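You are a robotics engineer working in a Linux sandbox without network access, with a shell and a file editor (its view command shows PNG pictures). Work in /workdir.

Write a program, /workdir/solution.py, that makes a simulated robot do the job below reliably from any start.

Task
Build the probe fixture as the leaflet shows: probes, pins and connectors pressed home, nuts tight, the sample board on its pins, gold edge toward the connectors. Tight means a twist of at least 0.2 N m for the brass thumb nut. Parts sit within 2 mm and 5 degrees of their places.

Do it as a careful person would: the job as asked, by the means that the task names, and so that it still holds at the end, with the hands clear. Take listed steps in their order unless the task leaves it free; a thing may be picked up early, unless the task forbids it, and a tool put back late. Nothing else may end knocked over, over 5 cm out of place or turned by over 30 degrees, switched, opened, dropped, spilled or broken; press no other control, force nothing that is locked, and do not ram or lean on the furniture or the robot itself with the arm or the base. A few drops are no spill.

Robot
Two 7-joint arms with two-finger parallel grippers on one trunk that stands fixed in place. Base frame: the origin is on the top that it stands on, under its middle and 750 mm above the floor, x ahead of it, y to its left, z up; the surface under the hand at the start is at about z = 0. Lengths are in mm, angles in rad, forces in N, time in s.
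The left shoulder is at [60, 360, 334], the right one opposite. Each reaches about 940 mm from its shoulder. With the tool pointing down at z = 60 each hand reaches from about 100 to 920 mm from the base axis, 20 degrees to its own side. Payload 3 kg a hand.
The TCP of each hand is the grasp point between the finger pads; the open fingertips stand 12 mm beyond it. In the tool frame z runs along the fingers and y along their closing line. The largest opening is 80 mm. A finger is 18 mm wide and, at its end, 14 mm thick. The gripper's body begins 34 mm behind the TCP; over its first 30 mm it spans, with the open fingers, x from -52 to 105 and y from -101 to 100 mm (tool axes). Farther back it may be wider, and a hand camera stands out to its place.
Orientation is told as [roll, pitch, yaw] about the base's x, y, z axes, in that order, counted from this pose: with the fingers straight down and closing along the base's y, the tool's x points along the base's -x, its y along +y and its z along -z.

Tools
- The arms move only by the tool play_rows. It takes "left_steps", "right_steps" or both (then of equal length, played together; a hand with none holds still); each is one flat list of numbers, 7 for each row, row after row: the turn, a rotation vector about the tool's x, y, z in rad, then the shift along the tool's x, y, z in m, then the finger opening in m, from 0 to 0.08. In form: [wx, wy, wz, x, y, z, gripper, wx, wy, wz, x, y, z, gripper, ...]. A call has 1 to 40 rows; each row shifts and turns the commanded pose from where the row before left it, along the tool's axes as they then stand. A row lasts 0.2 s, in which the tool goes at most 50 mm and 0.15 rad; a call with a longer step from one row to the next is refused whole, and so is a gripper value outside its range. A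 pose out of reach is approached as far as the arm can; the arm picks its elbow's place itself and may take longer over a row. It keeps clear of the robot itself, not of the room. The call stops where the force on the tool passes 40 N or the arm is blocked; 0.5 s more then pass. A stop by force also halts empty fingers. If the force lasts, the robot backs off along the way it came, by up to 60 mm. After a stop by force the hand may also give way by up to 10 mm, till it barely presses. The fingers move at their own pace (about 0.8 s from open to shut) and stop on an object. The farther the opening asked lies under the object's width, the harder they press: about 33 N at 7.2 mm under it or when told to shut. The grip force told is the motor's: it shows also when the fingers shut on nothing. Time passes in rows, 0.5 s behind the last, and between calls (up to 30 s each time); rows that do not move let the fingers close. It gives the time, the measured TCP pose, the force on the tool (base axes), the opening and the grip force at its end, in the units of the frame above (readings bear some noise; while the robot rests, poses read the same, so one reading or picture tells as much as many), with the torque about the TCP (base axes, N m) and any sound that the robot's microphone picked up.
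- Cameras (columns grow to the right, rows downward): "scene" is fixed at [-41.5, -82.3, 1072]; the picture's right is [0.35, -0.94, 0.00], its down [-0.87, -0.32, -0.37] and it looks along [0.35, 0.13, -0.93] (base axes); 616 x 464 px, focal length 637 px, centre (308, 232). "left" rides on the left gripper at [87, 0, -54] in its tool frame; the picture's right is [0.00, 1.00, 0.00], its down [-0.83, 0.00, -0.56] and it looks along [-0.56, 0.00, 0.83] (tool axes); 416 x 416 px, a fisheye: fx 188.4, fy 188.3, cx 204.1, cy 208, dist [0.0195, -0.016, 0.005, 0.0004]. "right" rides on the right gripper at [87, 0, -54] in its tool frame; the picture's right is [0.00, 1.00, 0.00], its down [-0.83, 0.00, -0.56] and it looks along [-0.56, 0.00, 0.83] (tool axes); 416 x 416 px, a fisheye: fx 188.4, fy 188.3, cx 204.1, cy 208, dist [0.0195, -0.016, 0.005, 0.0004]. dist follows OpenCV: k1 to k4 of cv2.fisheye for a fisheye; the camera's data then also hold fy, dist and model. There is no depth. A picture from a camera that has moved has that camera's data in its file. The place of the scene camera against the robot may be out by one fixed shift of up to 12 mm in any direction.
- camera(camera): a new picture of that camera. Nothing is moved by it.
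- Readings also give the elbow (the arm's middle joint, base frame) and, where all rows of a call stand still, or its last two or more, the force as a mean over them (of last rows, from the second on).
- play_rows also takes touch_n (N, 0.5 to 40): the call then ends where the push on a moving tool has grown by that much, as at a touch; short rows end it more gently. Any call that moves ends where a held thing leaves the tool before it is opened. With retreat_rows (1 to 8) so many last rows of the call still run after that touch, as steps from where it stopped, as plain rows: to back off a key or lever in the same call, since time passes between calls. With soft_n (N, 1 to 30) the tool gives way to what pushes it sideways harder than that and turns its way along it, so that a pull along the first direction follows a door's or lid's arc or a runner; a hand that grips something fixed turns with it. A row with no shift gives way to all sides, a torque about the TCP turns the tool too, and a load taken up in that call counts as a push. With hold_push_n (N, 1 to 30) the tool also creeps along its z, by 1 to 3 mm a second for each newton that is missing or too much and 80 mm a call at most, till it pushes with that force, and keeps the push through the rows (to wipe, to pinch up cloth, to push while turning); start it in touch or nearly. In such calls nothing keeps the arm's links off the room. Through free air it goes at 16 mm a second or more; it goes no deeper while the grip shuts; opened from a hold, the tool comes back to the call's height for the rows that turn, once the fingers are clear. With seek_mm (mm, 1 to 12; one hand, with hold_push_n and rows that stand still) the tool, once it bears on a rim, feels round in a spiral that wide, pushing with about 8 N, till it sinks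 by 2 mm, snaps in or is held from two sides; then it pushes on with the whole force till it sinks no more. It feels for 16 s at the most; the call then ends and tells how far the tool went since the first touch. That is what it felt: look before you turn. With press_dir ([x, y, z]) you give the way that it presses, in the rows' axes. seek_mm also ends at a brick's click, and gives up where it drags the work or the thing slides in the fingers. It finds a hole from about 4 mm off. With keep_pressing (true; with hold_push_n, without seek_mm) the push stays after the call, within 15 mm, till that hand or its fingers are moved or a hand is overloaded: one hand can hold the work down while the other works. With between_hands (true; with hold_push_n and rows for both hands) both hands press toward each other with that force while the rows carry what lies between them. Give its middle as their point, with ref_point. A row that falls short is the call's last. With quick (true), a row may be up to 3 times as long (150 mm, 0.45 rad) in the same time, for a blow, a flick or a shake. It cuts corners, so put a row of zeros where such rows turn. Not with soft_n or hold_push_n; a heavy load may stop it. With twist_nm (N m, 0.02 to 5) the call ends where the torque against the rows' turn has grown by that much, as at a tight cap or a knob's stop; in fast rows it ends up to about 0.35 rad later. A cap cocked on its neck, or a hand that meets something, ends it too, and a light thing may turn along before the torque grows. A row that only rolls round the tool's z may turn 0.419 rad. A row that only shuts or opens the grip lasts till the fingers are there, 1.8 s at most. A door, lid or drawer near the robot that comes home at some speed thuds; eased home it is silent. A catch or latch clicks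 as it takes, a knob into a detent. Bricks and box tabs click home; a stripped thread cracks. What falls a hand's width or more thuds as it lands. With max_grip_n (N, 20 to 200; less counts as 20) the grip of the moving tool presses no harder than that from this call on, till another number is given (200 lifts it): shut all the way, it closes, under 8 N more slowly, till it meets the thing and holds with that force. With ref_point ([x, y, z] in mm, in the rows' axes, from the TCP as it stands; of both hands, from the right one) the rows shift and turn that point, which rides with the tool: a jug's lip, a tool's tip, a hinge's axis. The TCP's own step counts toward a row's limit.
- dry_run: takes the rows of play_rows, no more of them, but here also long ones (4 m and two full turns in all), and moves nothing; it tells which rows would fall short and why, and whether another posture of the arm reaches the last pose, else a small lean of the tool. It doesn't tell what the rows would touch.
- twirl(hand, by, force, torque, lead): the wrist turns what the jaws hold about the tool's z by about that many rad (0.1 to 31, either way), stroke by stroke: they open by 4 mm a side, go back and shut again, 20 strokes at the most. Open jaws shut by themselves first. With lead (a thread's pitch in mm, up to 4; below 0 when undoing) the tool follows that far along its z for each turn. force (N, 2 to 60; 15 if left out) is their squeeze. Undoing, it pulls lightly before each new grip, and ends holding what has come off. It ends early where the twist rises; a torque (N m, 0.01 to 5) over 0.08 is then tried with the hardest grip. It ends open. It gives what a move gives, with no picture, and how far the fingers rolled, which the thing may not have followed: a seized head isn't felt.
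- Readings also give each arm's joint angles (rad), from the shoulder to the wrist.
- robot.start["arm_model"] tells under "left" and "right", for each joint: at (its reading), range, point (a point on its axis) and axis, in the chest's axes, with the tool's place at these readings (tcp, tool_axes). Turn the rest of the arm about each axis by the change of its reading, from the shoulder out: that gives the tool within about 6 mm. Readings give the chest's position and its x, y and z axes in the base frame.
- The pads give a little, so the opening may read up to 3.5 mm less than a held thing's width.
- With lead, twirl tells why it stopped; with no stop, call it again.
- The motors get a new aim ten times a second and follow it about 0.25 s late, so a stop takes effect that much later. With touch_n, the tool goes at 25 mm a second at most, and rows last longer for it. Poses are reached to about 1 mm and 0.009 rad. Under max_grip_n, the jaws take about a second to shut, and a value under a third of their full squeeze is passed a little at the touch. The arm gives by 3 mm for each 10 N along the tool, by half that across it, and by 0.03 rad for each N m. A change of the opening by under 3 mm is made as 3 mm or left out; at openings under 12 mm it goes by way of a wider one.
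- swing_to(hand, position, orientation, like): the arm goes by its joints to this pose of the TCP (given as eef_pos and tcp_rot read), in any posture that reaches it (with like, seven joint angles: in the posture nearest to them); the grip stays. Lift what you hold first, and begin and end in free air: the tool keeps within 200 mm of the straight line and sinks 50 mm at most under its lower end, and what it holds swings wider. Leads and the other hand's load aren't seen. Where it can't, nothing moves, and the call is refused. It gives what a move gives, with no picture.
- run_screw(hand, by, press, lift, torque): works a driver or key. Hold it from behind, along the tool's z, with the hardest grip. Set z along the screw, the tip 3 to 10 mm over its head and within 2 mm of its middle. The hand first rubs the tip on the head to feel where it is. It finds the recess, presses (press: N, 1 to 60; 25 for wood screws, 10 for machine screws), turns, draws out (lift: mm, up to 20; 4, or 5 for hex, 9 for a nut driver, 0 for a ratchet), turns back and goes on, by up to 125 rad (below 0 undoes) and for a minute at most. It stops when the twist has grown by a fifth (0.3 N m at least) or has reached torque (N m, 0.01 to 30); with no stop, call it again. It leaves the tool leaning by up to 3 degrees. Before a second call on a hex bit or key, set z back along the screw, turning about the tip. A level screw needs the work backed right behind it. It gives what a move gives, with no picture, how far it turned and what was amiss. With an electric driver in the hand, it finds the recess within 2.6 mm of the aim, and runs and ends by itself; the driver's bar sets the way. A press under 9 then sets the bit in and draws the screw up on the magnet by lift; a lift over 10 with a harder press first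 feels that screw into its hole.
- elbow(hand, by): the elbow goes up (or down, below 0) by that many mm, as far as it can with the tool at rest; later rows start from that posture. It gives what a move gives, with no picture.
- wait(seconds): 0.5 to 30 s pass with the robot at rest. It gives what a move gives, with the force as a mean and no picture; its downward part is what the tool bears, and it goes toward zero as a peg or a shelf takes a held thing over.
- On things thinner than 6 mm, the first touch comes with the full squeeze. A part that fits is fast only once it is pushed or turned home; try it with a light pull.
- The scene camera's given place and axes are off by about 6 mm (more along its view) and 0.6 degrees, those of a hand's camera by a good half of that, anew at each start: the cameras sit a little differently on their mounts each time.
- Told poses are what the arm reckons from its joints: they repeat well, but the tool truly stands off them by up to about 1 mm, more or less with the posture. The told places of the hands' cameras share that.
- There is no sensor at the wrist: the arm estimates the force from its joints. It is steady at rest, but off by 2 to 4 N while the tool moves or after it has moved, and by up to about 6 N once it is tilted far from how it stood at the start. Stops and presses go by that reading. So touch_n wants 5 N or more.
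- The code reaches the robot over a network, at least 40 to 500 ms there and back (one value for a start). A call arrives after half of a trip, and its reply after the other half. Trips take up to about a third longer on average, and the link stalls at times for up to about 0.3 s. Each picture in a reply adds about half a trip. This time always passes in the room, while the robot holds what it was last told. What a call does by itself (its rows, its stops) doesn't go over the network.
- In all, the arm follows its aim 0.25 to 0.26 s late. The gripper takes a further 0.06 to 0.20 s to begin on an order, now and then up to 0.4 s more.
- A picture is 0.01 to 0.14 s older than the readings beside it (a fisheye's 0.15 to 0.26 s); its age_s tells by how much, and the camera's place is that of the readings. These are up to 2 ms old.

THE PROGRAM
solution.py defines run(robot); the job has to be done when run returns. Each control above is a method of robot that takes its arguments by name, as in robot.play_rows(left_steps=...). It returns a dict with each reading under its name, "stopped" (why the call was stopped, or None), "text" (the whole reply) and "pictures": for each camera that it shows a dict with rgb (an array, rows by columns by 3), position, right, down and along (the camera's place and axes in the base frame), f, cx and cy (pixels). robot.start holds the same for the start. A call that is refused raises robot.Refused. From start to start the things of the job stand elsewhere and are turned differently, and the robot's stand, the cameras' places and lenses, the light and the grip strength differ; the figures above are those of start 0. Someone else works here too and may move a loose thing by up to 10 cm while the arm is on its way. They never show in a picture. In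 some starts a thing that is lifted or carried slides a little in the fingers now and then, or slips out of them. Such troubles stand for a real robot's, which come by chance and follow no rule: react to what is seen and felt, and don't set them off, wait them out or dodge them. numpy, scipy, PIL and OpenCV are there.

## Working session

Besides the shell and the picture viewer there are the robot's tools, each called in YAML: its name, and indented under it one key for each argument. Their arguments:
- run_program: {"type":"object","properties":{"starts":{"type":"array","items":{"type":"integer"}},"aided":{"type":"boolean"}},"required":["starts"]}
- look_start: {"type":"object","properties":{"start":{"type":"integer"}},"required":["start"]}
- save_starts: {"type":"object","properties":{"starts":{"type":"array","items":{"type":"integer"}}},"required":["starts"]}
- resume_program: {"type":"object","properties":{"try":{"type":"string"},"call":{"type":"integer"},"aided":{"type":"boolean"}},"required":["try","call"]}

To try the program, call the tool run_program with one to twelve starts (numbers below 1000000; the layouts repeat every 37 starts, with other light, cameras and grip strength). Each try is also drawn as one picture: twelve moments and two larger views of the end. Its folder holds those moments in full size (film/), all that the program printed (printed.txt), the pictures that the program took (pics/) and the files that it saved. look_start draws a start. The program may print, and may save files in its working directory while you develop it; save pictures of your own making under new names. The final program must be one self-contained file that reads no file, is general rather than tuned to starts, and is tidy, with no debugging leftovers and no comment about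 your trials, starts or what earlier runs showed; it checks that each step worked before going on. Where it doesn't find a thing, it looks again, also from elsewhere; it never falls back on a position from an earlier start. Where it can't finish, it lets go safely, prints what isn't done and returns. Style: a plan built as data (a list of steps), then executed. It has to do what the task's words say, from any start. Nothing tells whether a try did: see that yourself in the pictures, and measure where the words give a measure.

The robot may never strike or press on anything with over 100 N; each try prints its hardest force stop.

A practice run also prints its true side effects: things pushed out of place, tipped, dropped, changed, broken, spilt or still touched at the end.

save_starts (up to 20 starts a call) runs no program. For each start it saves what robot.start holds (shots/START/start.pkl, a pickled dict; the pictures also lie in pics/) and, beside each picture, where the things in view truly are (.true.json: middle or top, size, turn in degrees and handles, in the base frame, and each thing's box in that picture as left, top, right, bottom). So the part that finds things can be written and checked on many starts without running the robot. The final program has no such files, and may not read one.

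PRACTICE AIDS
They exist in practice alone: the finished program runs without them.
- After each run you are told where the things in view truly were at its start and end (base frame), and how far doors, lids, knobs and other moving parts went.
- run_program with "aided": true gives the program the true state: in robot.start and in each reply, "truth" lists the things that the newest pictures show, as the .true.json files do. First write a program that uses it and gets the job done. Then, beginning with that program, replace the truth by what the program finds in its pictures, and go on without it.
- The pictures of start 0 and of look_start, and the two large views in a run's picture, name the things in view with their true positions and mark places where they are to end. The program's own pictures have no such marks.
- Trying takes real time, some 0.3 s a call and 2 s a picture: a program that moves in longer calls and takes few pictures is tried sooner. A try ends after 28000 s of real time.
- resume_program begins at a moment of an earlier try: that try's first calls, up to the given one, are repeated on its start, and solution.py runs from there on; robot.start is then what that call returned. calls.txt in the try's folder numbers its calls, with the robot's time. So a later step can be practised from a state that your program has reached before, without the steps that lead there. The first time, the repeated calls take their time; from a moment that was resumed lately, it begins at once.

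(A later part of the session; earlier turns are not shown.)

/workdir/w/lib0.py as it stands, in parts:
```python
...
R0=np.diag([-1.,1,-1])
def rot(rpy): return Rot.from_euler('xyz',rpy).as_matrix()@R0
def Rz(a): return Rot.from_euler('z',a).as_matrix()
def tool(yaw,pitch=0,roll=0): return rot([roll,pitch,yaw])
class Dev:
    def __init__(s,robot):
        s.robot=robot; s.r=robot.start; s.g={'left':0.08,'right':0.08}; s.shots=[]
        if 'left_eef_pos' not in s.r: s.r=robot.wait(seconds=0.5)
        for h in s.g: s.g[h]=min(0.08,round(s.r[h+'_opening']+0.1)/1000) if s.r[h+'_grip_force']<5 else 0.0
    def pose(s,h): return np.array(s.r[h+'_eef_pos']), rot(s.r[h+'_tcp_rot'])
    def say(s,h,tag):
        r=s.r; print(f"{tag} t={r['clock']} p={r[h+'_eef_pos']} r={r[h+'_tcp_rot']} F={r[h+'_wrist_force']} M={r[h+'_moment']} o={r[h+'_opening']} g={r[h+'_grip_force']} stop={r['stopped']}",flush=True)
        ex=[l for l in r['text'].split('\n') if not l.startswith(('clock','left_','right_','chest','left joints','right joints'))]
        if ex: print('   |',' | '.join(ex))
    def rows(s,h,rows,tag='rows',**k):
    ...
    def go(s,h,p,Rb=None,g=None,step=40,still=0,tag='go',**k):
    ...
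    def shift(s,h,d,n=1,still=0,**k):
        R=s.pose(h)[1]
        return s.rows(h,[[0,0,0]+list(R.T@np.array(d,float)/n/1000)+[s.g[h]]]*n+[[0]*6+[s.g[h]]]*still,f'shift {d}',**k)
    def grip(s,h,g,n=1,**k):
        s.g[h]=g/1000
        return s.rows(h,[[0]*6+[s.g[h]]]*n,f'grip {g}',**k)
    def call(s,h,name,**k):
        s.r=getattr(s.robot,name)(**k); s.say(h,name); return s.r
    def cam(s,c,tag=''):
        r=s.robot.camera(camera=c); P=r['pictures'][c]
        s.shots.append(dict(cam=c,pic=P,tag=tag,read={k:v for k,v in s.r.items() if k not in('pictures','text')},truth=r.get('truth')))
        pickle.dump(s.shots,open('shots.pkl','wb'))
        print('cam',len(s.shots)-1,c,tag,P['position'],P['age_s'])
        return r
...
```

View /workdir/w/m.png

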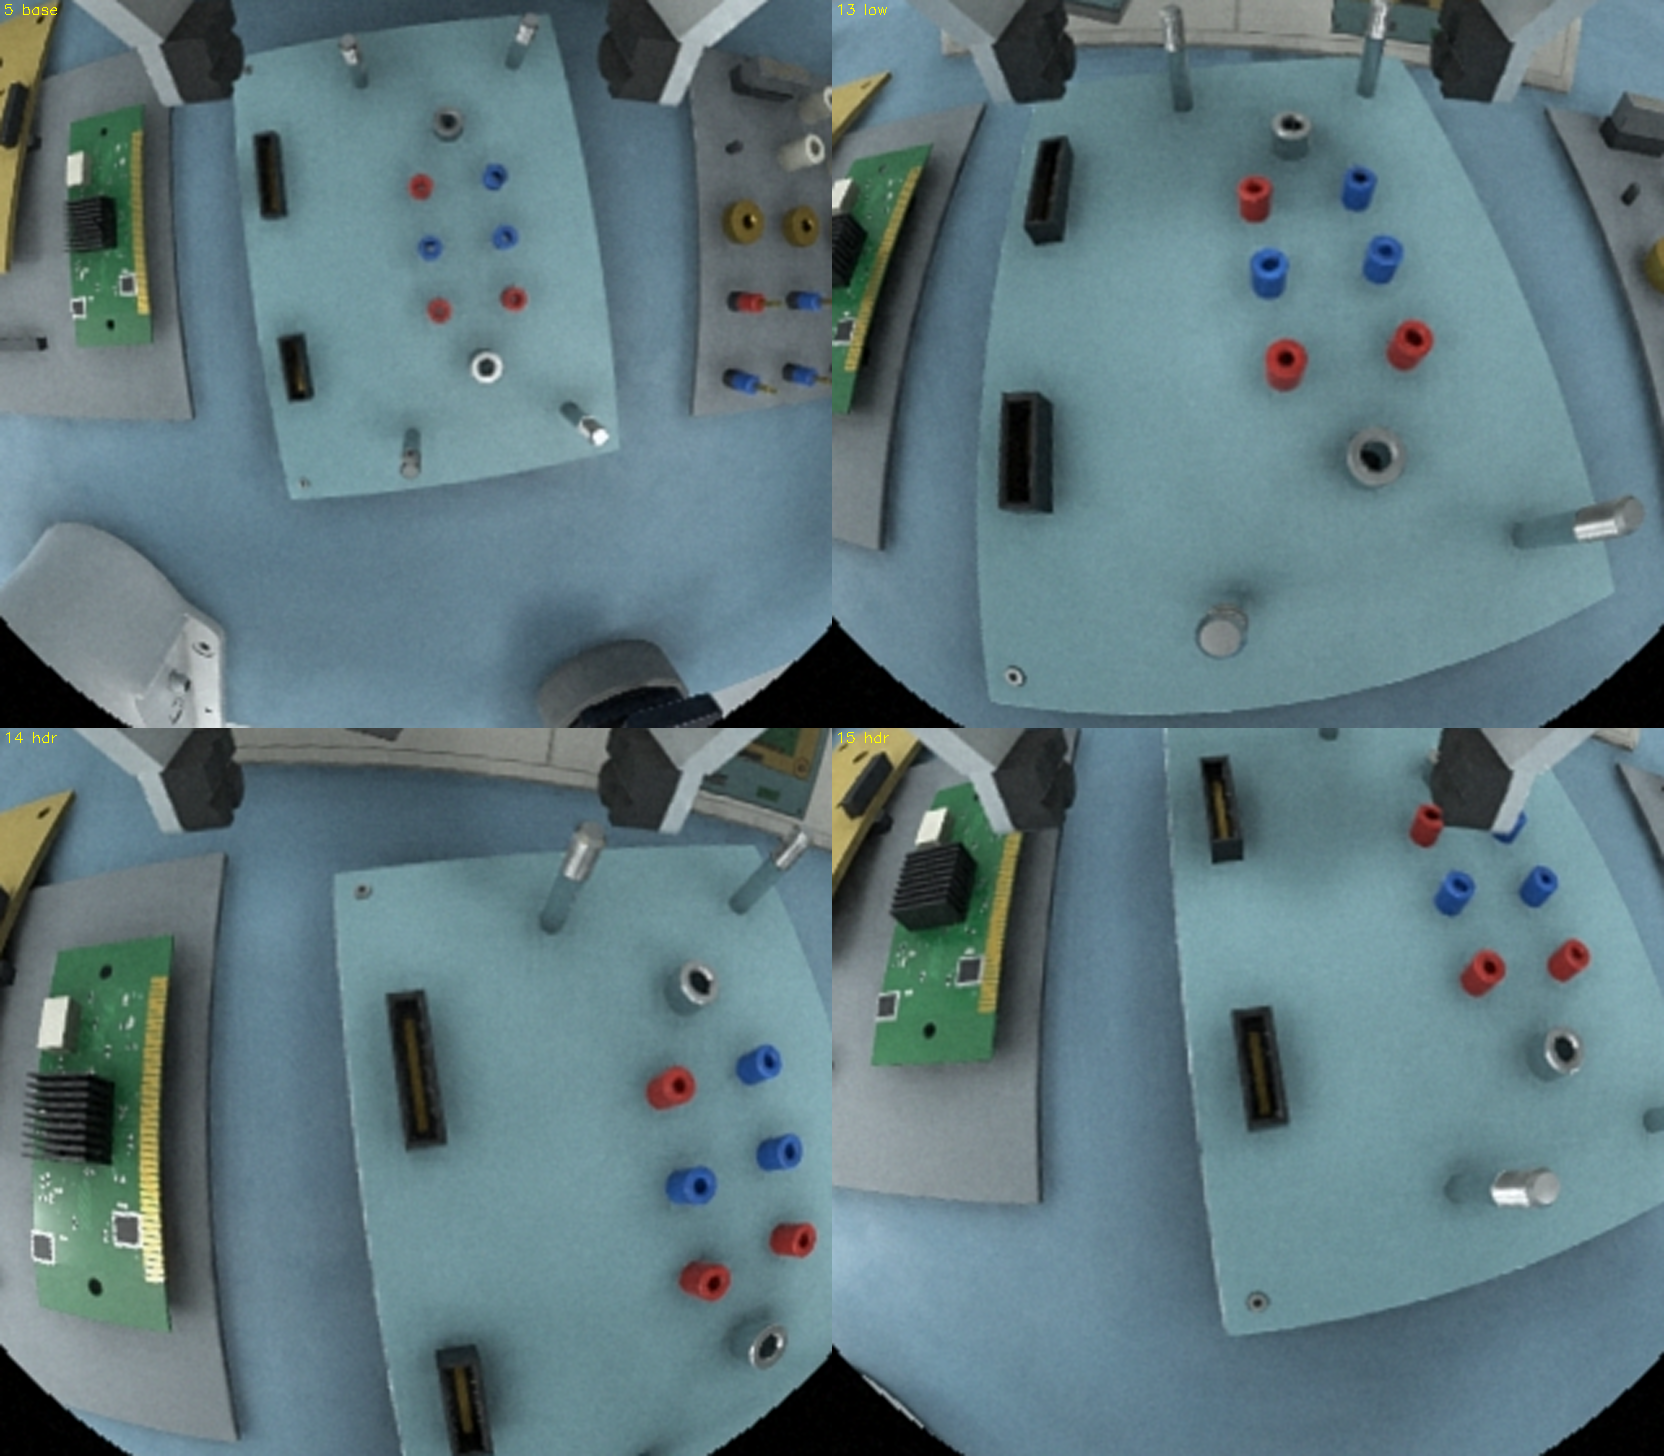

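View /workdir/w/m2.png

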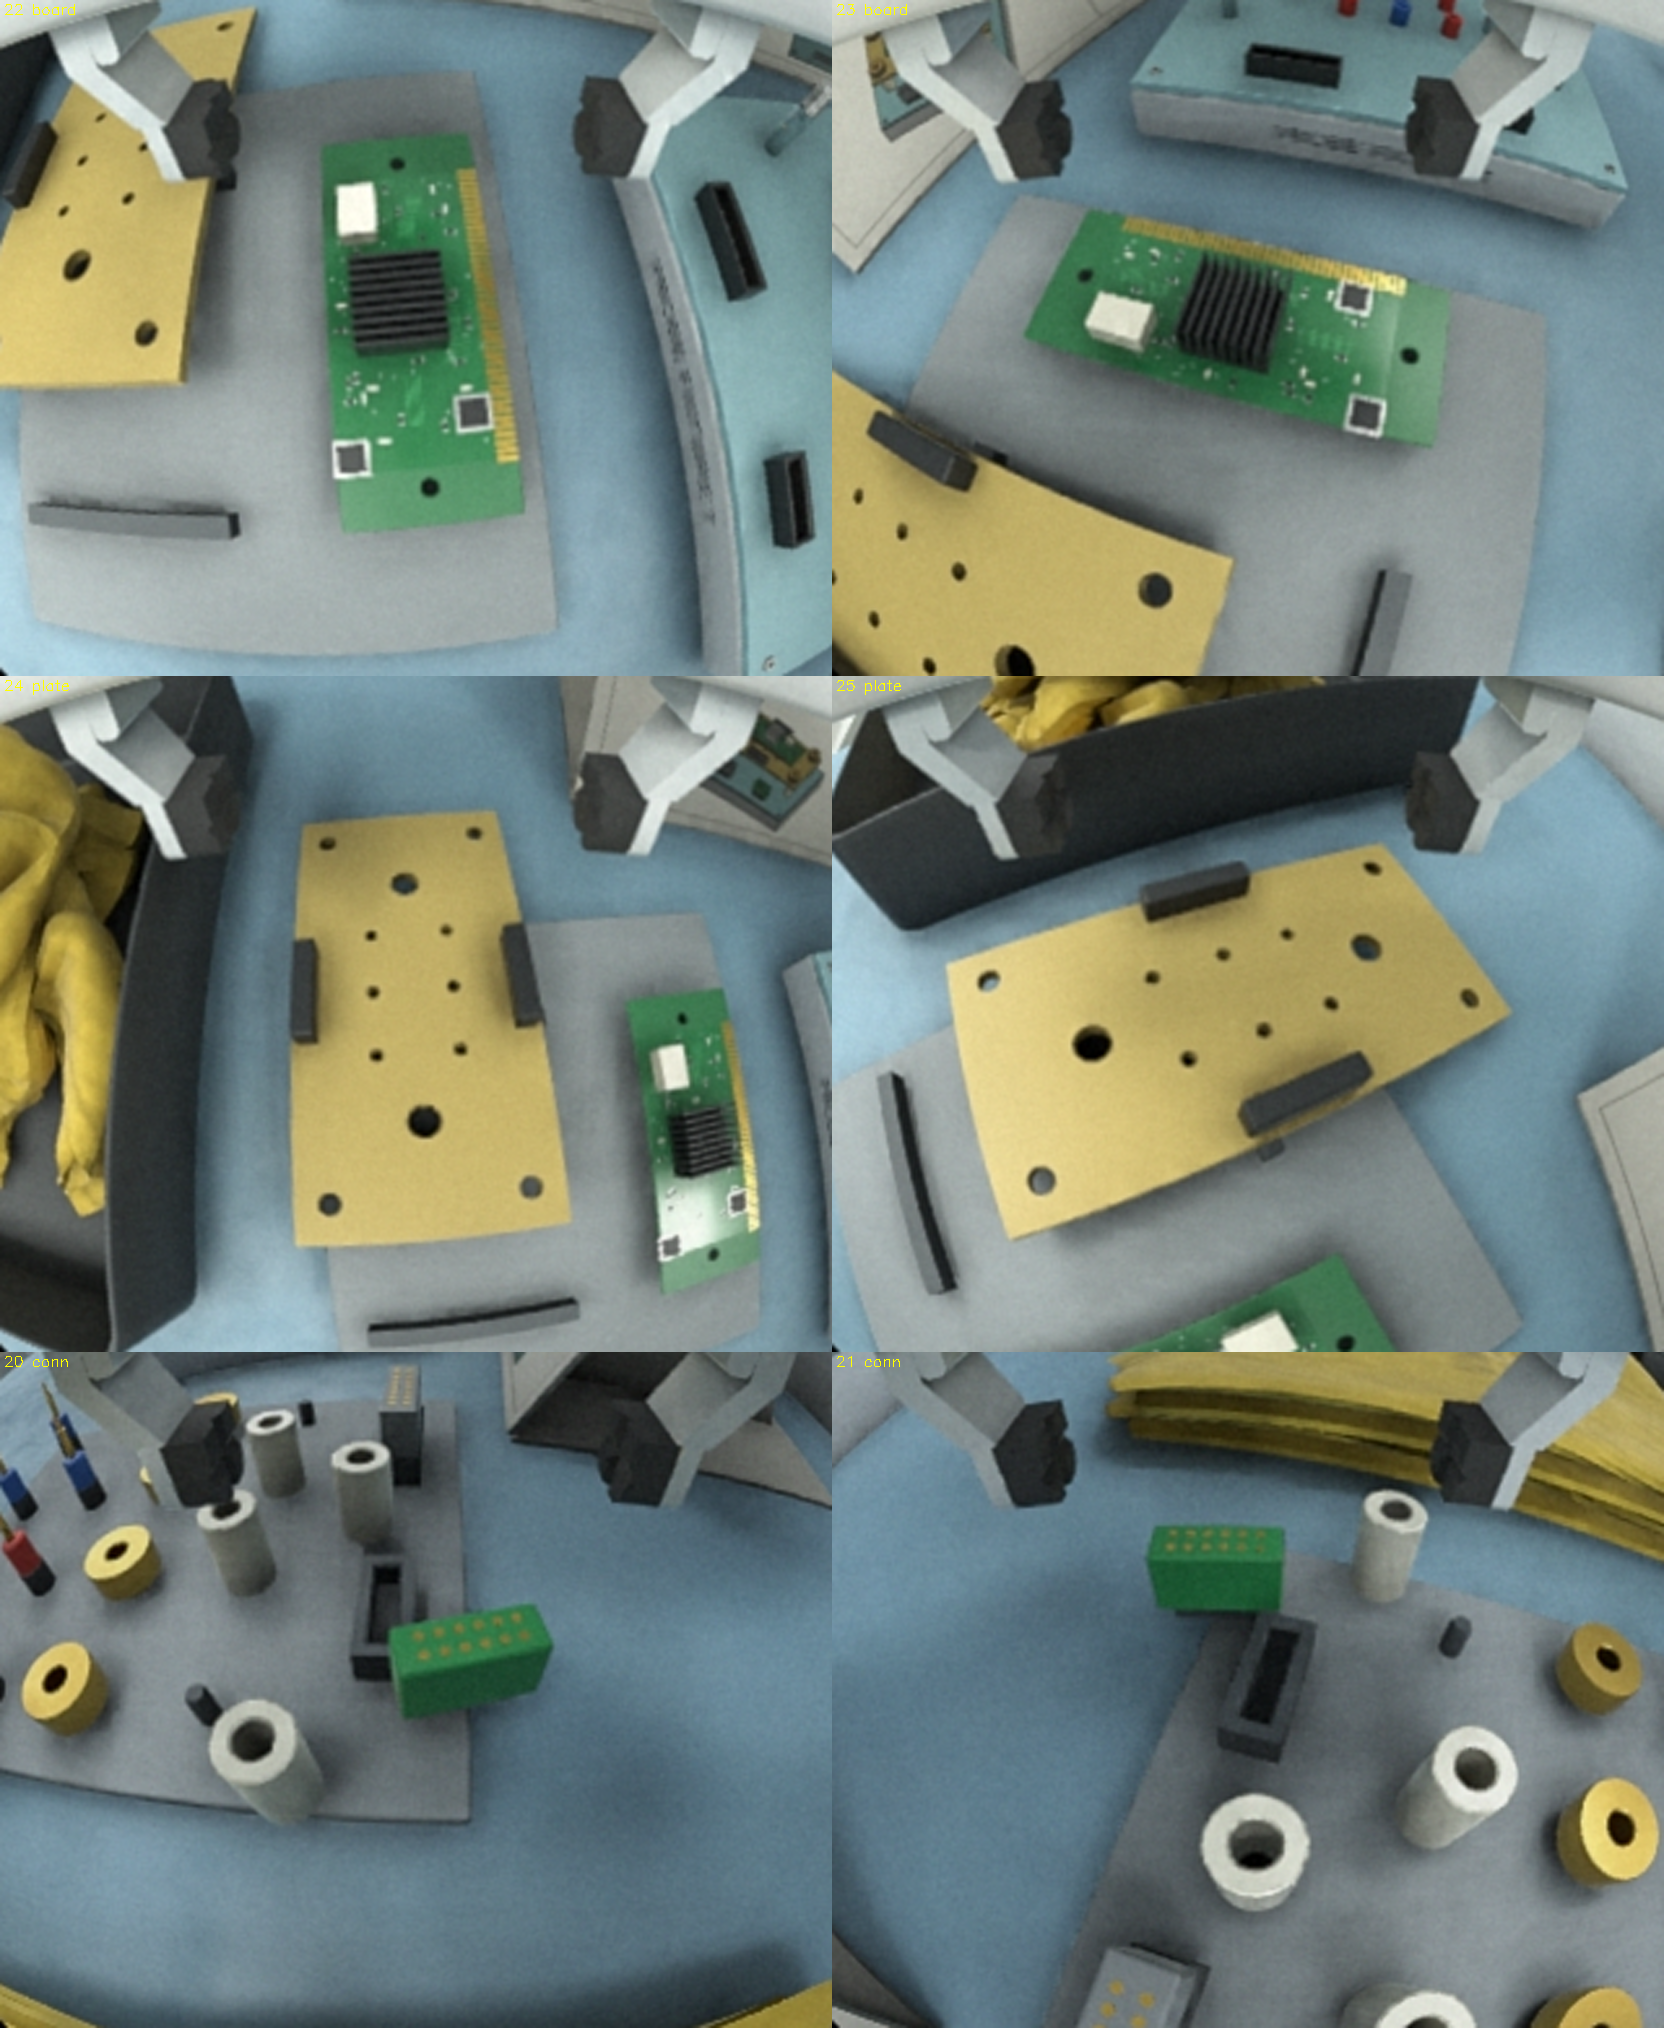

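```bash
cd /workdir; cat > w/t1.py <<'E'
import pickle,numpy as np,sys
sys.path.insert(0,'w')
from lib0 import *
for s in list(range(0,8))+[37,38]:
    d=pickle.load(open(f'shots/{s}/start.pkl','rb'))
    o=[]
    for h in('left','right'):
        P=d['pictures'][h]; R=rot(d[h+'_tcp_rot']); 
        o.append(f"{np.round(R.T@(P['position']-d[h+'_eef_pos']),1)} {np.round(R.T@P['along'],3)} f{P['f']} {P['fy']} {P['cx']} {P['cy']} {P['dist']} {P['rgb'].shape[0]} a{P['age_s']}")
    print(s,' | '.join(o), d['chest position'])
E
python3 w/t1.py
cat > w/cam0.py <<'E'
import numpy as np, cv2, pickle, glob
from scipy.spatial.transform import Rotation as Rot
def load(run): return pickle.load(open(glob.glob(f'/workdir/runs/{run}*')[0]+'/shots.pkl','rb'))
class V:
    def __init__(s,P,e=None):
        s.P=P; s.R0=np.array([P['right'],P['down'],P['along']]); u,_,v=np.linalg.svd(s.R0); s.R0=u@v; s.c0=np.array(P['position']); s.img=P['rgb'].astype(np.float32); s.set(np.zeros(6) if e is None else e)
    def set(s,e): s.R=Rot.from_rotvec(e[:3]).as_matrix()@s.R0; s.c=s.c0+s.R0.T@e[3:]
    def proj(s,X):
        q=(np.asarray(X,float)-s.c)@s.R.T; P=s.P
        if 'dist' not in P: return np.stack([P['cx']+P['f']*q[...,0]/q[...,2],P['cy']+P['f']*q[...,1]/q[...,2]],-1)
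        r=np.hypot(q[...,0],q[...,1])+1e-9; t=np.arctan2(r,q[...,2]); k=P['dist']; t2=t*t
        d=t*(1+t2*(k[0]+t2*(k[1]+t2*(k[2]+t2*k[3]))))/r
        return np.stack([P['cx']+P['f']*d*q[...,0],P['cy']+P['fy']*d*q[...,1]],-1)
    def samp(s,uv):
        uv=uv.astype(np.float32); return cv2.remap(s.img,uv[...,0],uv[...,1],cv2.INTER_CUBIC)
    def plane(s,o,a,b,ra,rb,res):
        A=np.arange(ra[0],ra[1],res);B=np.arange(rb[0],rb[1],res)
        X=np.array(o)+A[None,:,None]*np.array(a)+B[:,None,None]*np.array(b)
        return s.samp(s.proj(X))
E
cat > w/t2.py <<'E'
import sys; sys.path.insert(0,'w')
from cam0 import *
S=load('005'); a=np.radians(-172); ex=np.array([np.cos(a),np.sin(a),0]); ey=np.array([-np.sin(a),np.cos(a),0])
out=[]
for z in (30,42):
    ims=[V(S[i]['pic']).plane([316,130,z],ex,-ey,(-130,130),(-100,100),1/3) for i in range(5,13)]
    m=np.median(ims,0).clip(0,255).astype(np.uint8)[:,:,::-1].copy()
    for x in range(-120,121,20): cv2.line(m,((x+130)*3,0),((x+130)*3,12),(0,255,255)); cv2.putText(m,str(x),((x+130)*3-10,25),0,0.35,(0,255,255))
    for y in range(-80,81,20): cv2.line(m,(0,(100-y)*3),(12,(100-y)*3),(0,255,255)); cv2.putText(m,str(y),(14,(100-y)*3+4),0,0.35,(0,255,255))
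    out.append(m)
cv2.imwrite('w/m.png',np.hstack(out))
E
python3 w/t2.py
```

```text
0 [ 86.2   0.  -53.2] [-0.562 -0.     0.827] f188.4 188.3 204.1 208.0 [ 0.0195 -0.016   0.005   0.0004] 416 a0.194 | [ 86.1  -1.1 -53.4] [-0.562 -0.     0.827] f188.4 188.3 204.1 208.0 [ 0.0195 -0.016   0.005   0.0004] 416 a0.157 [-0.0, 0.2, 334.1]
1 [ 86.5  -0.1 -53.3] [-0.562 -0.001  0.828] f188.4 188.3 204.1 208.0 [ 0.0195 -0.016   0.005   0.0004] 416 a0.177 | [ 87.4  -0.1 -53.3] [-0.562 -0.001  0.827] f188.4 188.3 204.1 208.0 [ 0.0195 -0.016   0.005   0.0004] 416 a0.21 [-0.0, -0.0, 334.2]
2 [ 86.4  -0.1 -53.1] [-0.562 -0.001  0.827] f188.4 188.3 204.1 208.0 [ 0.0195 -0.016   0.005   0.0004] 416 a0.167 | [ 85.9  -1.  -53.4] [-0.562 -0.001  0.827] f188.4 188.3 204.1 208.0 [ 0.0195 -0.016   0.005   0.0004] 416 a0.191 [0.0, -0.0, 334.0]
3 [ 86.6  -0.4 -53. ] [-0.562  0.001  0.827] f188.4 188.3 204.1 208.0 [ 0.0195 -0.016   0.005   0.0004] 416 a0.231 | [ 87.7  -0.1 -53.7] [-0.562 -0.     0.827] f188.4 188.3 204.1 208.0 [ 0.0195 -0.016   0.005   0.0004] 416 a0.224 [0.1, -0.0, 333.8]
4 [ 86.5   0.1 -52.7] [-0.563  0.002  0.826] f188.4 188.3 204.1 208.0 [ 0.0195 -0.016   0.005   0.0004] 416 a0.216 | [ 85.8  -0.7 -53.4] [-0.562  0.001  0.827] f188.4 188.3 204.1 208.0 [ 0.0195 -0.016   0.005   0.0004] 416 a0.171 [-0.0, 0.0, 334.1]
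5 [ 86.3  -0.2 -53.1] [-0.562  0.001  0.827] f188.4 188.3 204.1 208.0 [ 0.0195 -0.016   0.005   0.0004] 416 a0.212 | [ 87.1  -0.8 -53.5] [-0.564  0.001  0.826] f188.4 188.3 204.1 208.0 [ 0.0195 -0.016   0.005   0.0004] 416 a0.246 [-0.1, 0.2, 334.1]
6 [ 86.6   0.3 -52.8] [-0.562  0.001  0.827] f188.4 188.3 204.1 208.0 [ 0.0195 -0.016   0.005   0.0004] 416 a0.191 | [ 86.3  -0.5 -53.1] [-0.562  0.     0.827] f188.4 188.3 204.1 208.0 [ 0.0195 -0.016   0.005   0.0004] 416 a0.197 [-0.1, -0.1, 334.0]
7 [ 86.8   0.2 -53.1] [-0.564 -0.     0.826] f188.4 188.3 204.1 208.0 [ 0.0195 -0.016   0.005   0.0004] 416 a0.234 | [ 85.6   0.6 -53.3] [-0.564 -0.     0.826] f188.4 188.3 204.1 208.0 [ 0.0195 -0.016   0.005   0.0004] 416 a0.184 [-0.1, -0.0, 334.1]
37 [ 86.3   0.2 -52.8] [-0.562 -0.001  0.827] f188.4 188.3 204.1 208.0 [ 0.0195 -0.016   0.005   0.0004] 416 a0.189 | [ 86.3  -1.3 -53.2] [-0.562 -0.     0.827] f188.4 188.3 204.1 208.0 [ 0.0195 -0.016   0.005   0.0004] 416 a0.179 [-0.1, -0.1, 334.1]
38 [ 86.2   0.  -53.2] [-0.562  0.     0.827] f188.4 188.3 204.1 208.0 [ 0.0195 -0.016   0.005   0.0004] 416 a0.201 | [ 85.5   0.  -53.5] [-0.562 -0.     0.827] f188.4 188.3 204.1 208.0 [ 0.0195 -0.016   0.005   0.0004] 416 a0.178 [-0.1, 0.2, 334.0]
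```

View /workdir/w/m.png

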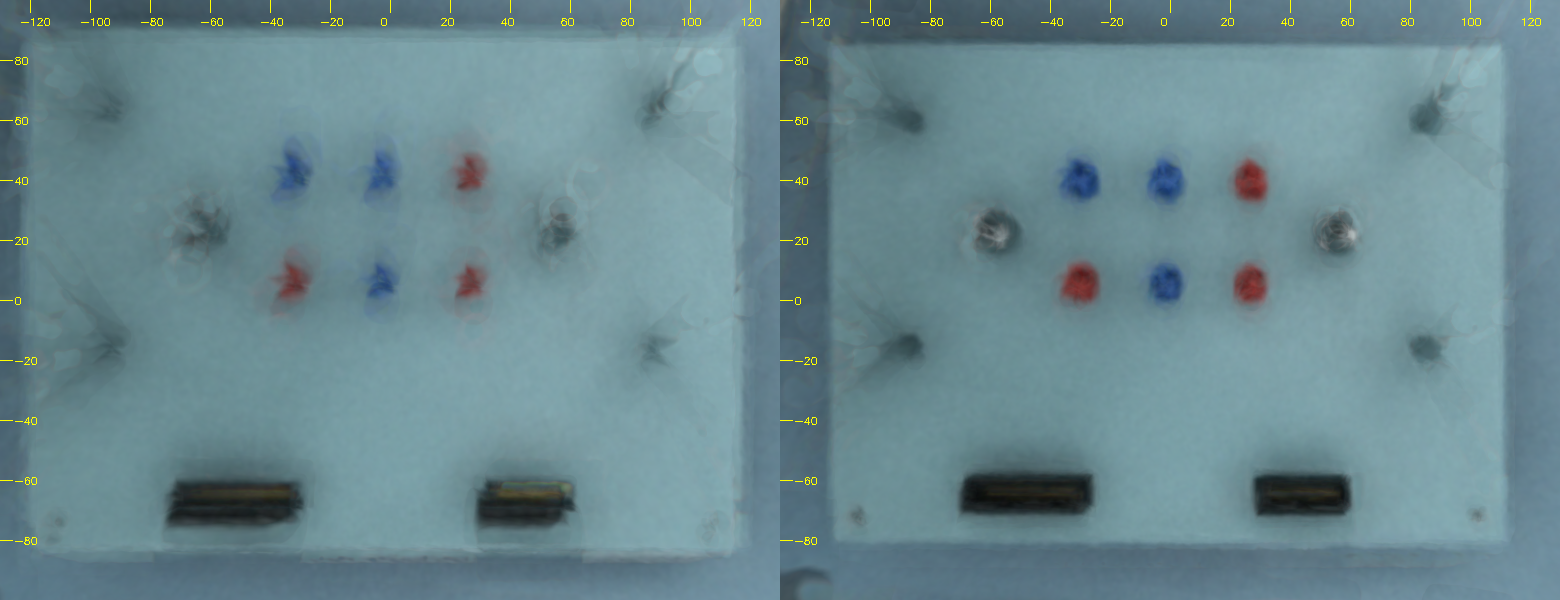

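```bash
cd /workdir; cat > w/ba0.py <<'E'
"""generic parametric edge fit for measuring geometry"""
import sys; sys.path.insert(0,'/workdir/w')
from cam0 import *
from scipy.optimize import least_squares
def circle(c,r,n=24,a0=0,a1=2*np.pi):
    a=a0+(np.arange(n)+.5)/n*(a1-a0); u=np.stack([np.cos(a),np.sin(a),0*a],1)
    return np.array(c)+r*u, np.stack([-u[:,1],u[:,0],0*a],1)
def line(a,b,n=10,m=0.12):
    a=np.array(a,float);b=np.array(b,float); t=np.linspace(m,1-m,n)[:,None]; return a+(b-a)*t, np.tile((b-a)/np.linalg.norm(b-a),(n,1))
def rect(cx,cy,z,lx,ly,n=8):
    c=[(cx-lx/2,cy-ly/2,z),(cx+lx/2,cy-ly/2,z),(cx+lx/2,cy+ly/2,z),(cx-lx/2,cy+ly/2,z)]
    return [line(c[i],c[(i+1)%4],n) for i in range(4)]
def cylsil(x,y,z0,z1,r,cam,n=5,top=True,bot=True):
    d=np.array([cam[0]-x,cam[1]-y]); a=np.arctan2(d[1],d[0]); b=np.arccos(min(r/np.linalg.norm(d),.99)); o=[]
    for s in(1,-1):
        p=(x+r*np.cos(a+s*b),y+r*np.sin(a+s*b)); o.append(line((*p,z0),(*p,z1),n,.2))
    if top:o.append(circle((x,y,z1),r,8,a+b,a-b+2*np.pi))
    if bot:o.append(circle((x,y,z0),r,8,a-b,a+b))
    return o
def inview(v,uv):
    r=np.hypot(uv[:,0]-208,uv[:,1]-208); ok=(r<200)&(uv[:,1]<335)
    return ok&~((uv[:,1]>258)&(abs(abs(uv[:,0]-204)-95)<38))
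def fit(views,model,p0,free,rng=(3,2,1.5,1.2),show=None,sig={}):
    p=dict(p0)
    def edges(p,v):
        v.set(np.array([p['e%d'%i] for i in range(6)])*[.01,.01,.01,1,1,1])
        R=Rot.from_euler('xyz',[p.get('rx',0),p.get('ry',0),p['yaw']],degrees=True).as_matrix(); t=np.array([p['x'],p['y'],p.get('z',0)])
        E=model(p,R.T@(v.c-t)); X=np.vstack([e[0] for e in E])@R.T+t; T=np.vstack([e[1] for e in E])@R.T
        return X,T
    for L in rng:
        obs=[]
        for v in views:
            X,T=edges(p,v); uv=v.proj(X); t=v.proj(X+.1*T)-uv; t/=np.linalg.norm(t,axis=1,keepdims=True)+1e-9; n=np.stack([-t[:,1],t[:,0]],1)
            s=np.arange(-L-.5,L+.51,.25); I=v.samp(uv[:,None]+s[None,:,None]*n[:,None]); g=np.linalg.norm(I[:,4:]-I[:,:-4],axis=2); s=s[2:-2]
            k=g.argmax(1); ok=(k>0)&(k<len(s)-1)&(g.max(1)>9)&inview(v,uv); k=k.clip(1,len(s)-2); i=np.arange(len(k))
            d=s[k]+.125*(g[i,k-1]-g[i,k+1])/(g[i,k-1]-2*g[i,k]+g[i,k+1]-1e-6)
            obs.append((ok,uv+d[:,None]*n,n))
        def res(q):
            p.update(zip(free,q)); o=[]
            for v,(ok,m,n) in zip(views,obs): o.append(((v.proj(edges(p,v)[0])-m)*n).sum(1)[ok])
            return np.concatenate(o+[[(p[k]-p0[k])/sig.get(k,20) for k in free]])
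        r=least_squares(res,[p[k] for k in free],loss='cauchy',f_scale=.3,max_nfev=8); rr=res(r.x)
    sd=np.sqrt(np.diag(np.linalg.inv(r.jac.T@r.jac)))*.3
    print('n',len(rr),'med',np.median(abs(rr)).round(3),' '.join(f'{k}={p[k]:.2f}({s:.2f})' for k,s in zip(free,sd)))
    if show:
        ims=[]
        for v in [views[i] for i in show[1]]:
            uv=v.proj(edges(p,v)[0]); K=show[2]; lo=np.maximum(uv.min(0)-8,0).astype(int); im=v.P['rgb'][lo[1]:lo[1]+int(800/K),lo[0]:lo[0]+int(800/K),::-1]; im=cv2.resize(im,None,fx=K,fy=K,interpolation=cv2.INTER_CUBIC)
            for q in (uv-lo+.5)*K-.5: cv2.circle(im,(int(round(q[0])),int(round(q[1]))),1,(0,255,255),-1)
            o=np.zeros((800,800,3),np.uint8); o[:im.shape[0],:im.shape[1]]=im[:800,:800]; ims.append(o[::-1,::-1])
        cv2.imwrite(show[0],np.hstack(ims))
    return p
E
cat > w/t3.py <<'E'
import sys; sys.path.insert(0,'w')
from ba0 import *
S=load('005'); views=[V(S[i]['pic']) for i in range(5,16)]
def model(p,cam):
    E=rect(0,0,p['zt'],p['lx'],p['ly'],20)
    for sx in(-1,0,1):
        for sy in(-1,1):
            E+=cylsil(sx*p['sx'],p['cy']+sy*p['sy'],p['zt'],p['zs'],p['rs'],cam,3)
    return E
p=dict(x=316,y=130,yaw=-172,zt=36,lx=230,ly=170,sx=29,sy=18,cy=21,zs=48,rs=5.3,**{'e%d'%i:0 for i in range(6)})
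he=['e%d'%i for i in range(6)]
p=fit(views,model,p,['x','y','yaw','zt','zs','cy']+he,(5,4,3,3))
p=fit(views,model,p,list(p),(3,2,2,1.5))
def model2(p,cam):
    E=model(p,cam)
    for sx in(-1,0,1):
        for sy in(-1,1): E.append(circle((sx*p['sx'],p['cy']+sy*p['sy'],p['zs']),p['rh'],10))
    for s in(-1,1):
        E+=[circle((s*p['bx'],p['cy'],p['zb']),p['rb'],16),circle((s*p['bx'],p['cy'],p['zb']),p['rbh'],12)]
        for t in(-1,1): E+=cylsil(s*p['tx'],p['cy']+t*p['ty'],p['zt'],p['ztop'],p['rt'],cam,8)
    for k in '12':
        x,l=p['hx'+k],p['hl'+k]
        for i,(e0,e1) in enumerate(zip(rect(x,p['hy'],p['zt'],l,p['hw'],6),rect(x,p['hy'],p['zh'],l,p['hw'],6))):
            nrm=np.array([e0[1][0][1],-e0[1][0][0],0]); E.append(e0 if nrm@(cam-e0[0][0])>0 else e1)
    return E
p.update(rh=2.6,bx=58,zb=48,rb=7,rbh=4,tx=88,ty=40,ztop=79,rt=4,hx1=-48,hl1=44,hx2=45,hl2=32,hy=-66,hw=13,zh=46)
p=fit(views,model2,p,list(p),(3,2,2,1.5,1.2),('w/m.png',[8,9],3.5))
pickle.dump(p,open('w/p0.pkl','wb'))
E
time python3 w/t3.py
```

```text
n 2118 med 0.434 x=317.22(0.03) y=128.62(0.04) yaw=-171.80(0.05) zt=34.09(0.18) zs=41.97(0.22) cy=20.72(0.05) e0=0.43(0.06) e1=-0.21(0.05) e2=0.44(0.08) e3=0.56(0.12) e4=-3.20(0.18) e5=2.44(0.17)
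n 2086 med 0.187 x=317.29(0.02) y=128.76(0.04) yaw=-171.96(0.03) zt=34.65(0.12) lx=227.37(0.11) ly=167.80(0.09) sx=28.05(0.02) sy=17.02(0.02) cy=20.37(0.04) zs=45.96(0.15) rs=4.96(0.02) e0=0.28(0.05) e1=-0.41(0.04) e2=0.25(0.05) e3=0.07(0.09) e4=-2.51(0.14) e5=4.31(0.13)
n 4732 med 0.226 x=317.27(0.02) y=128.76(0.03) yaw=-172.01(0.02) zt=34.56(0.09) lx=227.22(0.09) ly=167.70(0.08) sx=28.03(0.02) sy=17.02(0.02) cy=20.32(0.04) zs=45.71(0.10) rs=4.97(0.02) e0=0.23(0.03) e1=-0.43(0.03) e2=0.13(0.04) e3=-0.01(0.06) e4=-2.41(0.09) e5=4.49(0.09) rh=2.00(0.02) bx=56.13(0.04) zb=45.38(0.10) rb=3.68(0.03) rbh=3.69(0.04) tx=86.09(0.03) ty=38.02(0.03) ztop=77.95(0.13) rt=3.83(0.02) hx1=-48.28(0.09) hl1=46.57(0.18) hx2=44.98(0.05) hl2=30.16(0.10) hy=-66.77(0.05) hw=8.07(0.09) zh=45.01(0.16)
real	0m29.893s
user	0m37.329s
sys	0m0.147s
```

View /workdir/w/m.png

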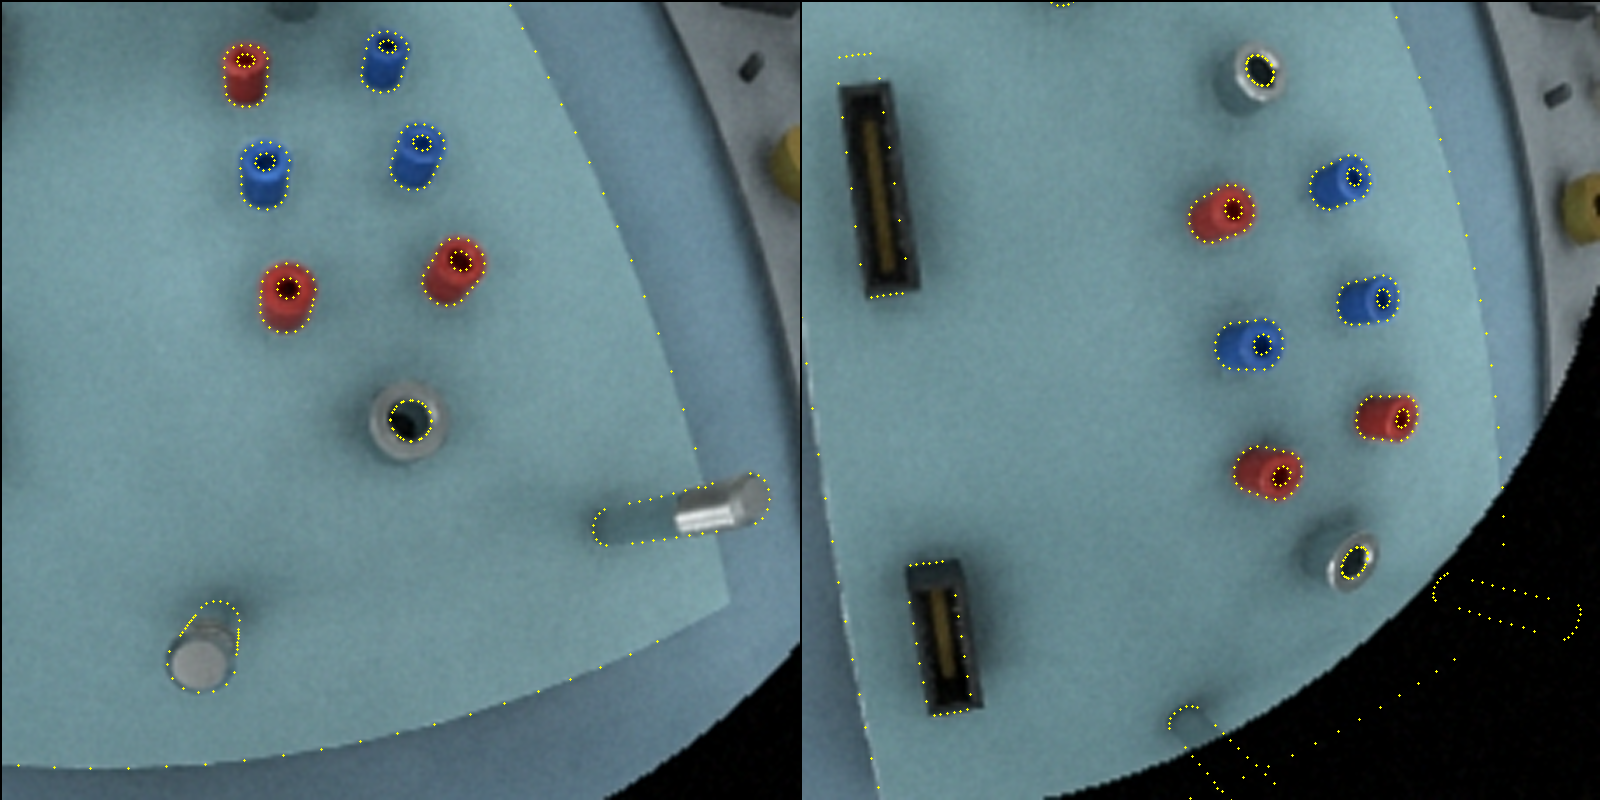

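```bash
cd /workdir; cat >> w/ba0.py <<'E'
def boxsil(x,y,z0,z1,lx,ly,cam,n=6,top=False):
    E=[]
    for e0,e1 in zip(rect(x,y,z0,lx,ly,n),rect(x,y,z1,lx,ly,n)):
        nrm=np.array([e0[1][0][1],-e0[1][0][0],0]); f=nrm@(cam-e0[0][0])>0
        E.append(e0 if f else e1)
    return E
E
cat > w/t4.py <<'E'
import sys; sys.path.insert(0,'w')
from ba0 import *
S=load('005'); p0=pickle.load(open('w/p0.pkl','rb'))
views=[V(S[i]['pic']) for i in range(5,16)]
p=dict(p0); p.update(hx1=-47,hl1=44,hx2=45,hl2=32,hy=-66.5,hw=13,zh=45)
def m(p,cam): return boxsil(p['hx1'],p['hy'],p['zt'],p['zh'],p['hl1'],p['hw'],cam)+boxsil(p['hx2'],p['hy'],p['zt'],p['zh'],p['hl2'],p['hw'],cam)
fit(views,m,p,['hx1','hl1','hx2','hl2','hy','hw','zh'],(3,2,1.5))
p.update(rb=7)
fit(views,lambda p,c:[circle((s*p['bx'],p['cy'],p['zb']),p['rb'],16) for s in(-1,1)],p,['rb'],(1.5,1.5))
# tray: frame at the middle of the probe grid, x along rows
views=[V(S[i]['pic']) for i in (16,17,0,4)]
p=dict(p0); p.update(x=262.5,y=-105,yaw=-2,gx=46,gy=50,z0=19,z1=34,r=5.5,rt=1.5,z2=55,zt=6,rh=5)
def m(p,cam):
    E=[]
    for i in(-.5,.5):
        for j in(-1,0,1):
            x,y=i*p['gx'],j*p['gy']
            E+=cylsil(x,y,p['z0'],p['z1'],p['r'],cam,4)+cylsil(x,y,p['zt'],p['z0']-3,p['rh'],cam,2,top=False)+cylsil(x,y,p['z1']+3,p['z2']-6,p['rt'],cam,3,False,False)
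    return E
p=fit(views,m,p,['x','y','yaw','z0','z1'],(4,3,2))
p=fit(views,m,p,['x','y','yaw','z0','z1','gx','gy','r','rt','zt','rh'],(2,2,1.5),('w/m.png',[0,1],3.5))
E
time python3 w/t4.py
```

```text
n 529 med 0.212 hx1=-45.12(0.05) hl1=40.13(0.11) hx2=44.99(0.04) hl2=30.14(0.09) hy=-65.71(0.03) hw=10.16(0.07) zh=45.07(0.12)
n 220 med 0.374 rb=6.85(0.05)
n 940 med 0.49 x=262.40(0.05) y=-105.14(0.04) yaw=-1.91(0.04) z0=18.72(0.13) z1=32.23(0.11)
n 930 med 0.278 x=262.35(0.04) y=-105.24(0.03) yaw=-1.85(0.03) z0=18.71(0.13) z1=32.50(0.11) gx=46.00(0.06) gy=50.06(0.04) r=5.40(0.03) rt=1.52(0.05) zt=8.47(0.12) rh=6.00(0.04)
real	0m4.202s
user	0m5.557s
sys	0m0.130s
```

View /workdir/w/m.png

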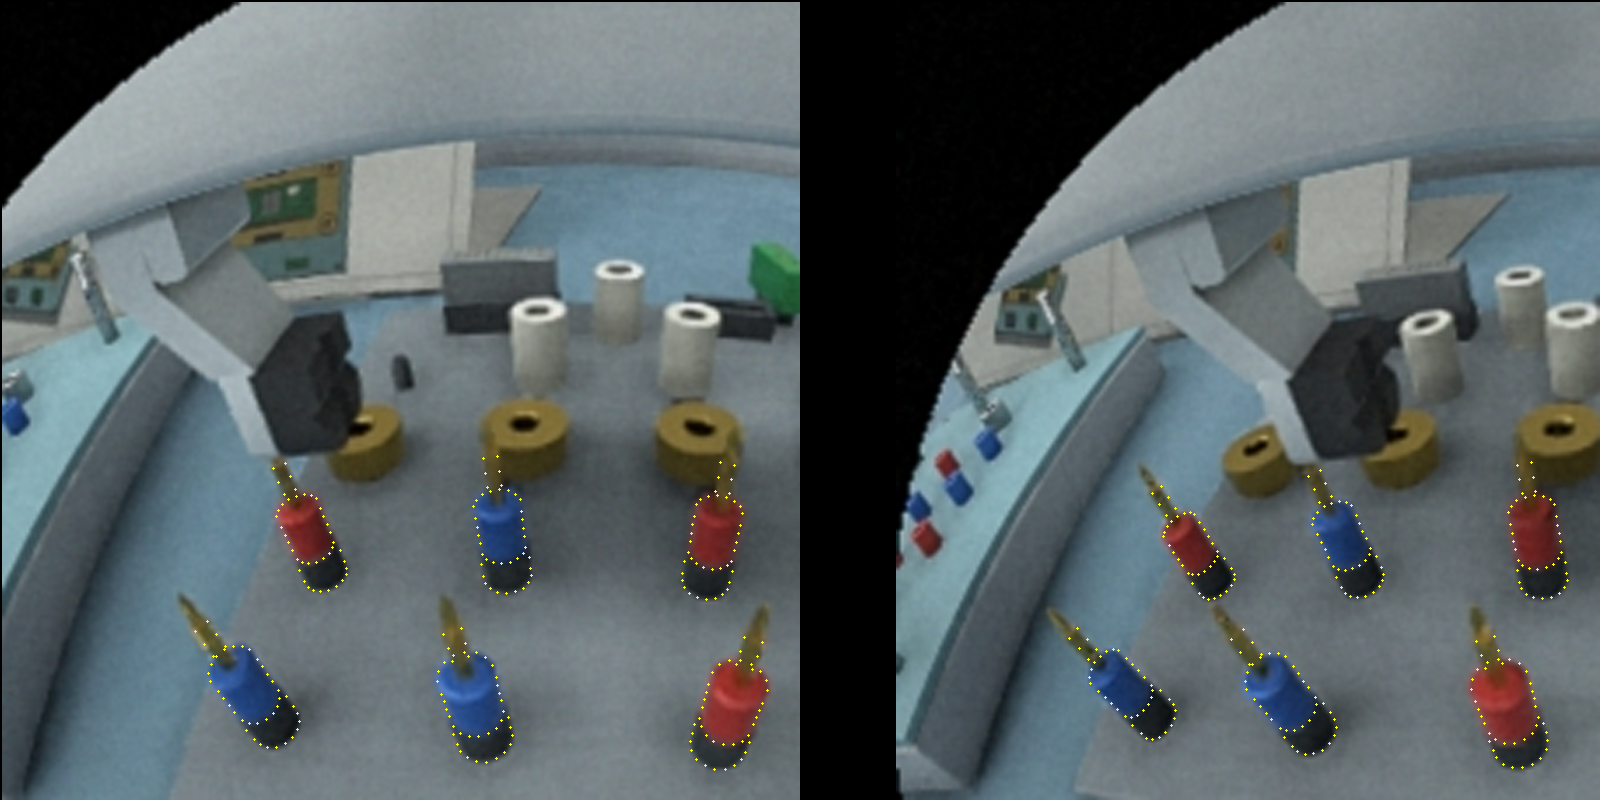

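```bash
cd /workdir; python3 - <<'E'
import re
s=open('w/lib0.py').read()
s=s.replace("def say(s,h,tag):","def log(s,*a):\n        with open('log.txt','a') as f: print(*a,file=f)\n    def say(s,h,tag):").replace("r=s.r; print(","r=s.r; s.log(").replace(",flush=True","").replace("if ex: print(","if ex: s.log(").replace("        print('cam'","        s.log('cam'")
s=s.replace("""F={r[h+'_wrist_force']} M={r[h+'_moment']} o={r[h+'_opening']} g={r[h+'_grip_force']} stop={r['stopped']}")""","""F={r[h+'_wrist_force']} o={r[h+'_opening']} g={r[h+'_grip_force']} {r['stopped'] or ''}".replace(', ',',')+(f" M={r[h+'_moment']}" if s.M else ''))""").replace("class Dev:","class Dev:\n    M=False")
s+='''
    def fine(s,h,p,R,tol=0.25,n=3):
        for i in range(n):
            if np.linalg.norm(s.pose(h)[0][:2]-np.array(p)[:2])<tol: break
            s.go(h,p,R,tag='fine')
def fr(x,y,yaw):
    return lambda a,b,z: np.array([x,y,0])+Rz(np.radians(yaw))@np.array([a,b,z],float)
'''
open('w/lib0.py','w').write(s)
E
cat > solution.py <<'E'
import sys; sys.path.insert(0,'/workdir/w')
from lib0 import *
def run(robot):
    d=Dev(robot); h='right'
    T=fr(262.35,-105.24,-1.85); B=fr(317.27,128.76,-172.0)
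    d.go('left',[400,450,300])
    R=tool(0.7)
    d.go(h,T(23,50,120),R,g=30)
    for i in range(6): d.shift(h,[0.3,0,0])
    def pick(a,b,z):
        d.go(h,T(a,b,z+35),R,g=30); d.go(h,T(a,b,z),R,step=15); d.fine(h,T(a,b,z),R)
        d.grip(h,0); d.go(h,T(a,b,z+20),R,step=8); d.go(h,T(a,b,125),R)
    def put(a,b,z,off,mode):
        p=B(a,b,z+16)+off; d.log('--- put',off,mode)
        d.go(h,B(a,b,125),R); d.go(h,p,R); d.fine(h,p,R); d.cam(h,'hover')
        d.shift(h,[0,0,-20],8,touch_n=6)
        if mode=='seek': d.shift(h,[0,0,0],5,hold_push_n=18,seek_mm=3)
        elif mode=='hold': d.shift(h,[0,0,0],10,hold_push_n=18,soft_n=2)
        else:
            for f in (10,15,25): d.shift(h,[0,0,0],8,hold_push_n=f)
        d.cam(h,'in'); d.call(h,'wait',seconds=0.5)
        d.shift(h,[0,0,2],2); d.shift(h,[0,0,2],2)
        d.grip(h,20); d.go(h,B(a,b,125),R,step=20)
    pick(23,50,33.5); put(28,3,46+14.5,[0,0,0],'steps')
    pick(23,-50,33.5); put(28,37,46+14.5,[1,0,0],'hold')
    pick(-23,-50,33.5); put(-28,3,46+14.5,[0,2,0],'seek')
    pick(23,0,33.5); put(0,3,46+14.5,[0,-1.5,0],'hold')
    pick(23,-100,45); put(56,20,46+26,[0,0,0],'steps')
    d.cam(h,'end')
E
```

```text
(no output)
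```

run_program:
  starts: [0]
  aided: true

```text
start 0: the program ran to its end; ended at 170 s after 119 calls; force stops 0; side effects: none; picture: runs/006_start0/film.png
truly, at the start (base frame, mm): fixture base middle [316.0, 130.0, 40.0], turned -172.0 degrees; white spacer middle [412.0, -135.0, 22.0], turned 73.0 degrees; white spacer middle [377.0, -108.0, 22.0], turned -92.0 degrees; white spacer middle [375.0, -158.0, 22.0], turned -92.0 degrees; white spacer middle [398.0, -227.0, 22.0], turned -39.0 degrees; guide plate middle [403.0, 441.0, 25.0], turned -176.0 degrees; green sample board middle [332.0, 311.0, 28.0], turned 6.0 degrees; red probe middle [237.0, -153.0, 32.0], turned -92.0 degrees; blue probe middle [240.0, -53.0, 32.0], turned -92.0 degrees; red probe middle [283.0, -155.0, 32.0], turned -92.0 degrees; blue probe middle [239.0, -103.0, 32.0], turned -92.0 degrees; blue probe middle [285.0, -105.0, 32.0], turned -92.0 degrees; red probe middle [286.0, -55.0, 32.0], turned -92.0 degrees; locating pin middle [235.0, -203.0, 38.0], turned -92.0 degrees; locating pin middle [281.0, -205.0, 38.0], turned -92.0 degrees; grey connector middle [423.0, -89.0, 25.0], turned -92.0 degrees
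truly, at the end (base frame, mm): fixture base middle [316.0, 130.0, 40.0], turned -172.0 degrees; white spacer middle [412.0, -135.0, 22.0], turned 73.0 degrees; white spacer middle [377.0, -108.0, 22.0], turned -92.0 degrees; white spacer middle [375.0, -158.0, 22.0], turned -92.0 degrees; white spacer middle [398.0, -228.0, 22.0], turned -39.0 degrees; guide plate middle [403.0, 441.0, 25.0], turned -176.0 degrees; green sample board middle [332.0, 311.0, 28.0], turned 6.0 degrees; blue probe middle [240.0, -53.0, 32.0], turned -92.0 degrees; red probe middle [268.0, 72.0, 39.0], turned -29.0 degrees; blue probe middle [239.0, -103.0, 32.0], turned -92.0 degrees; blue probe middle [333.0, 149.0, 41.0], turned -21.0 degrees; red probe middle [303.0, 147.0, 39.0], turned 143.0 degrees; locating pin middle [236.0, -203.0, 38.0], turned -92.0 degrees; locating pin middle [264.0, 103.0, 65.0], turned -93.0 degrees; grey connector middle [423.0, -89.0, 25.0], turned -92.0 degrees; green connector middle [441.0, -203.0, 21.0], turned -167.0 degrees
```

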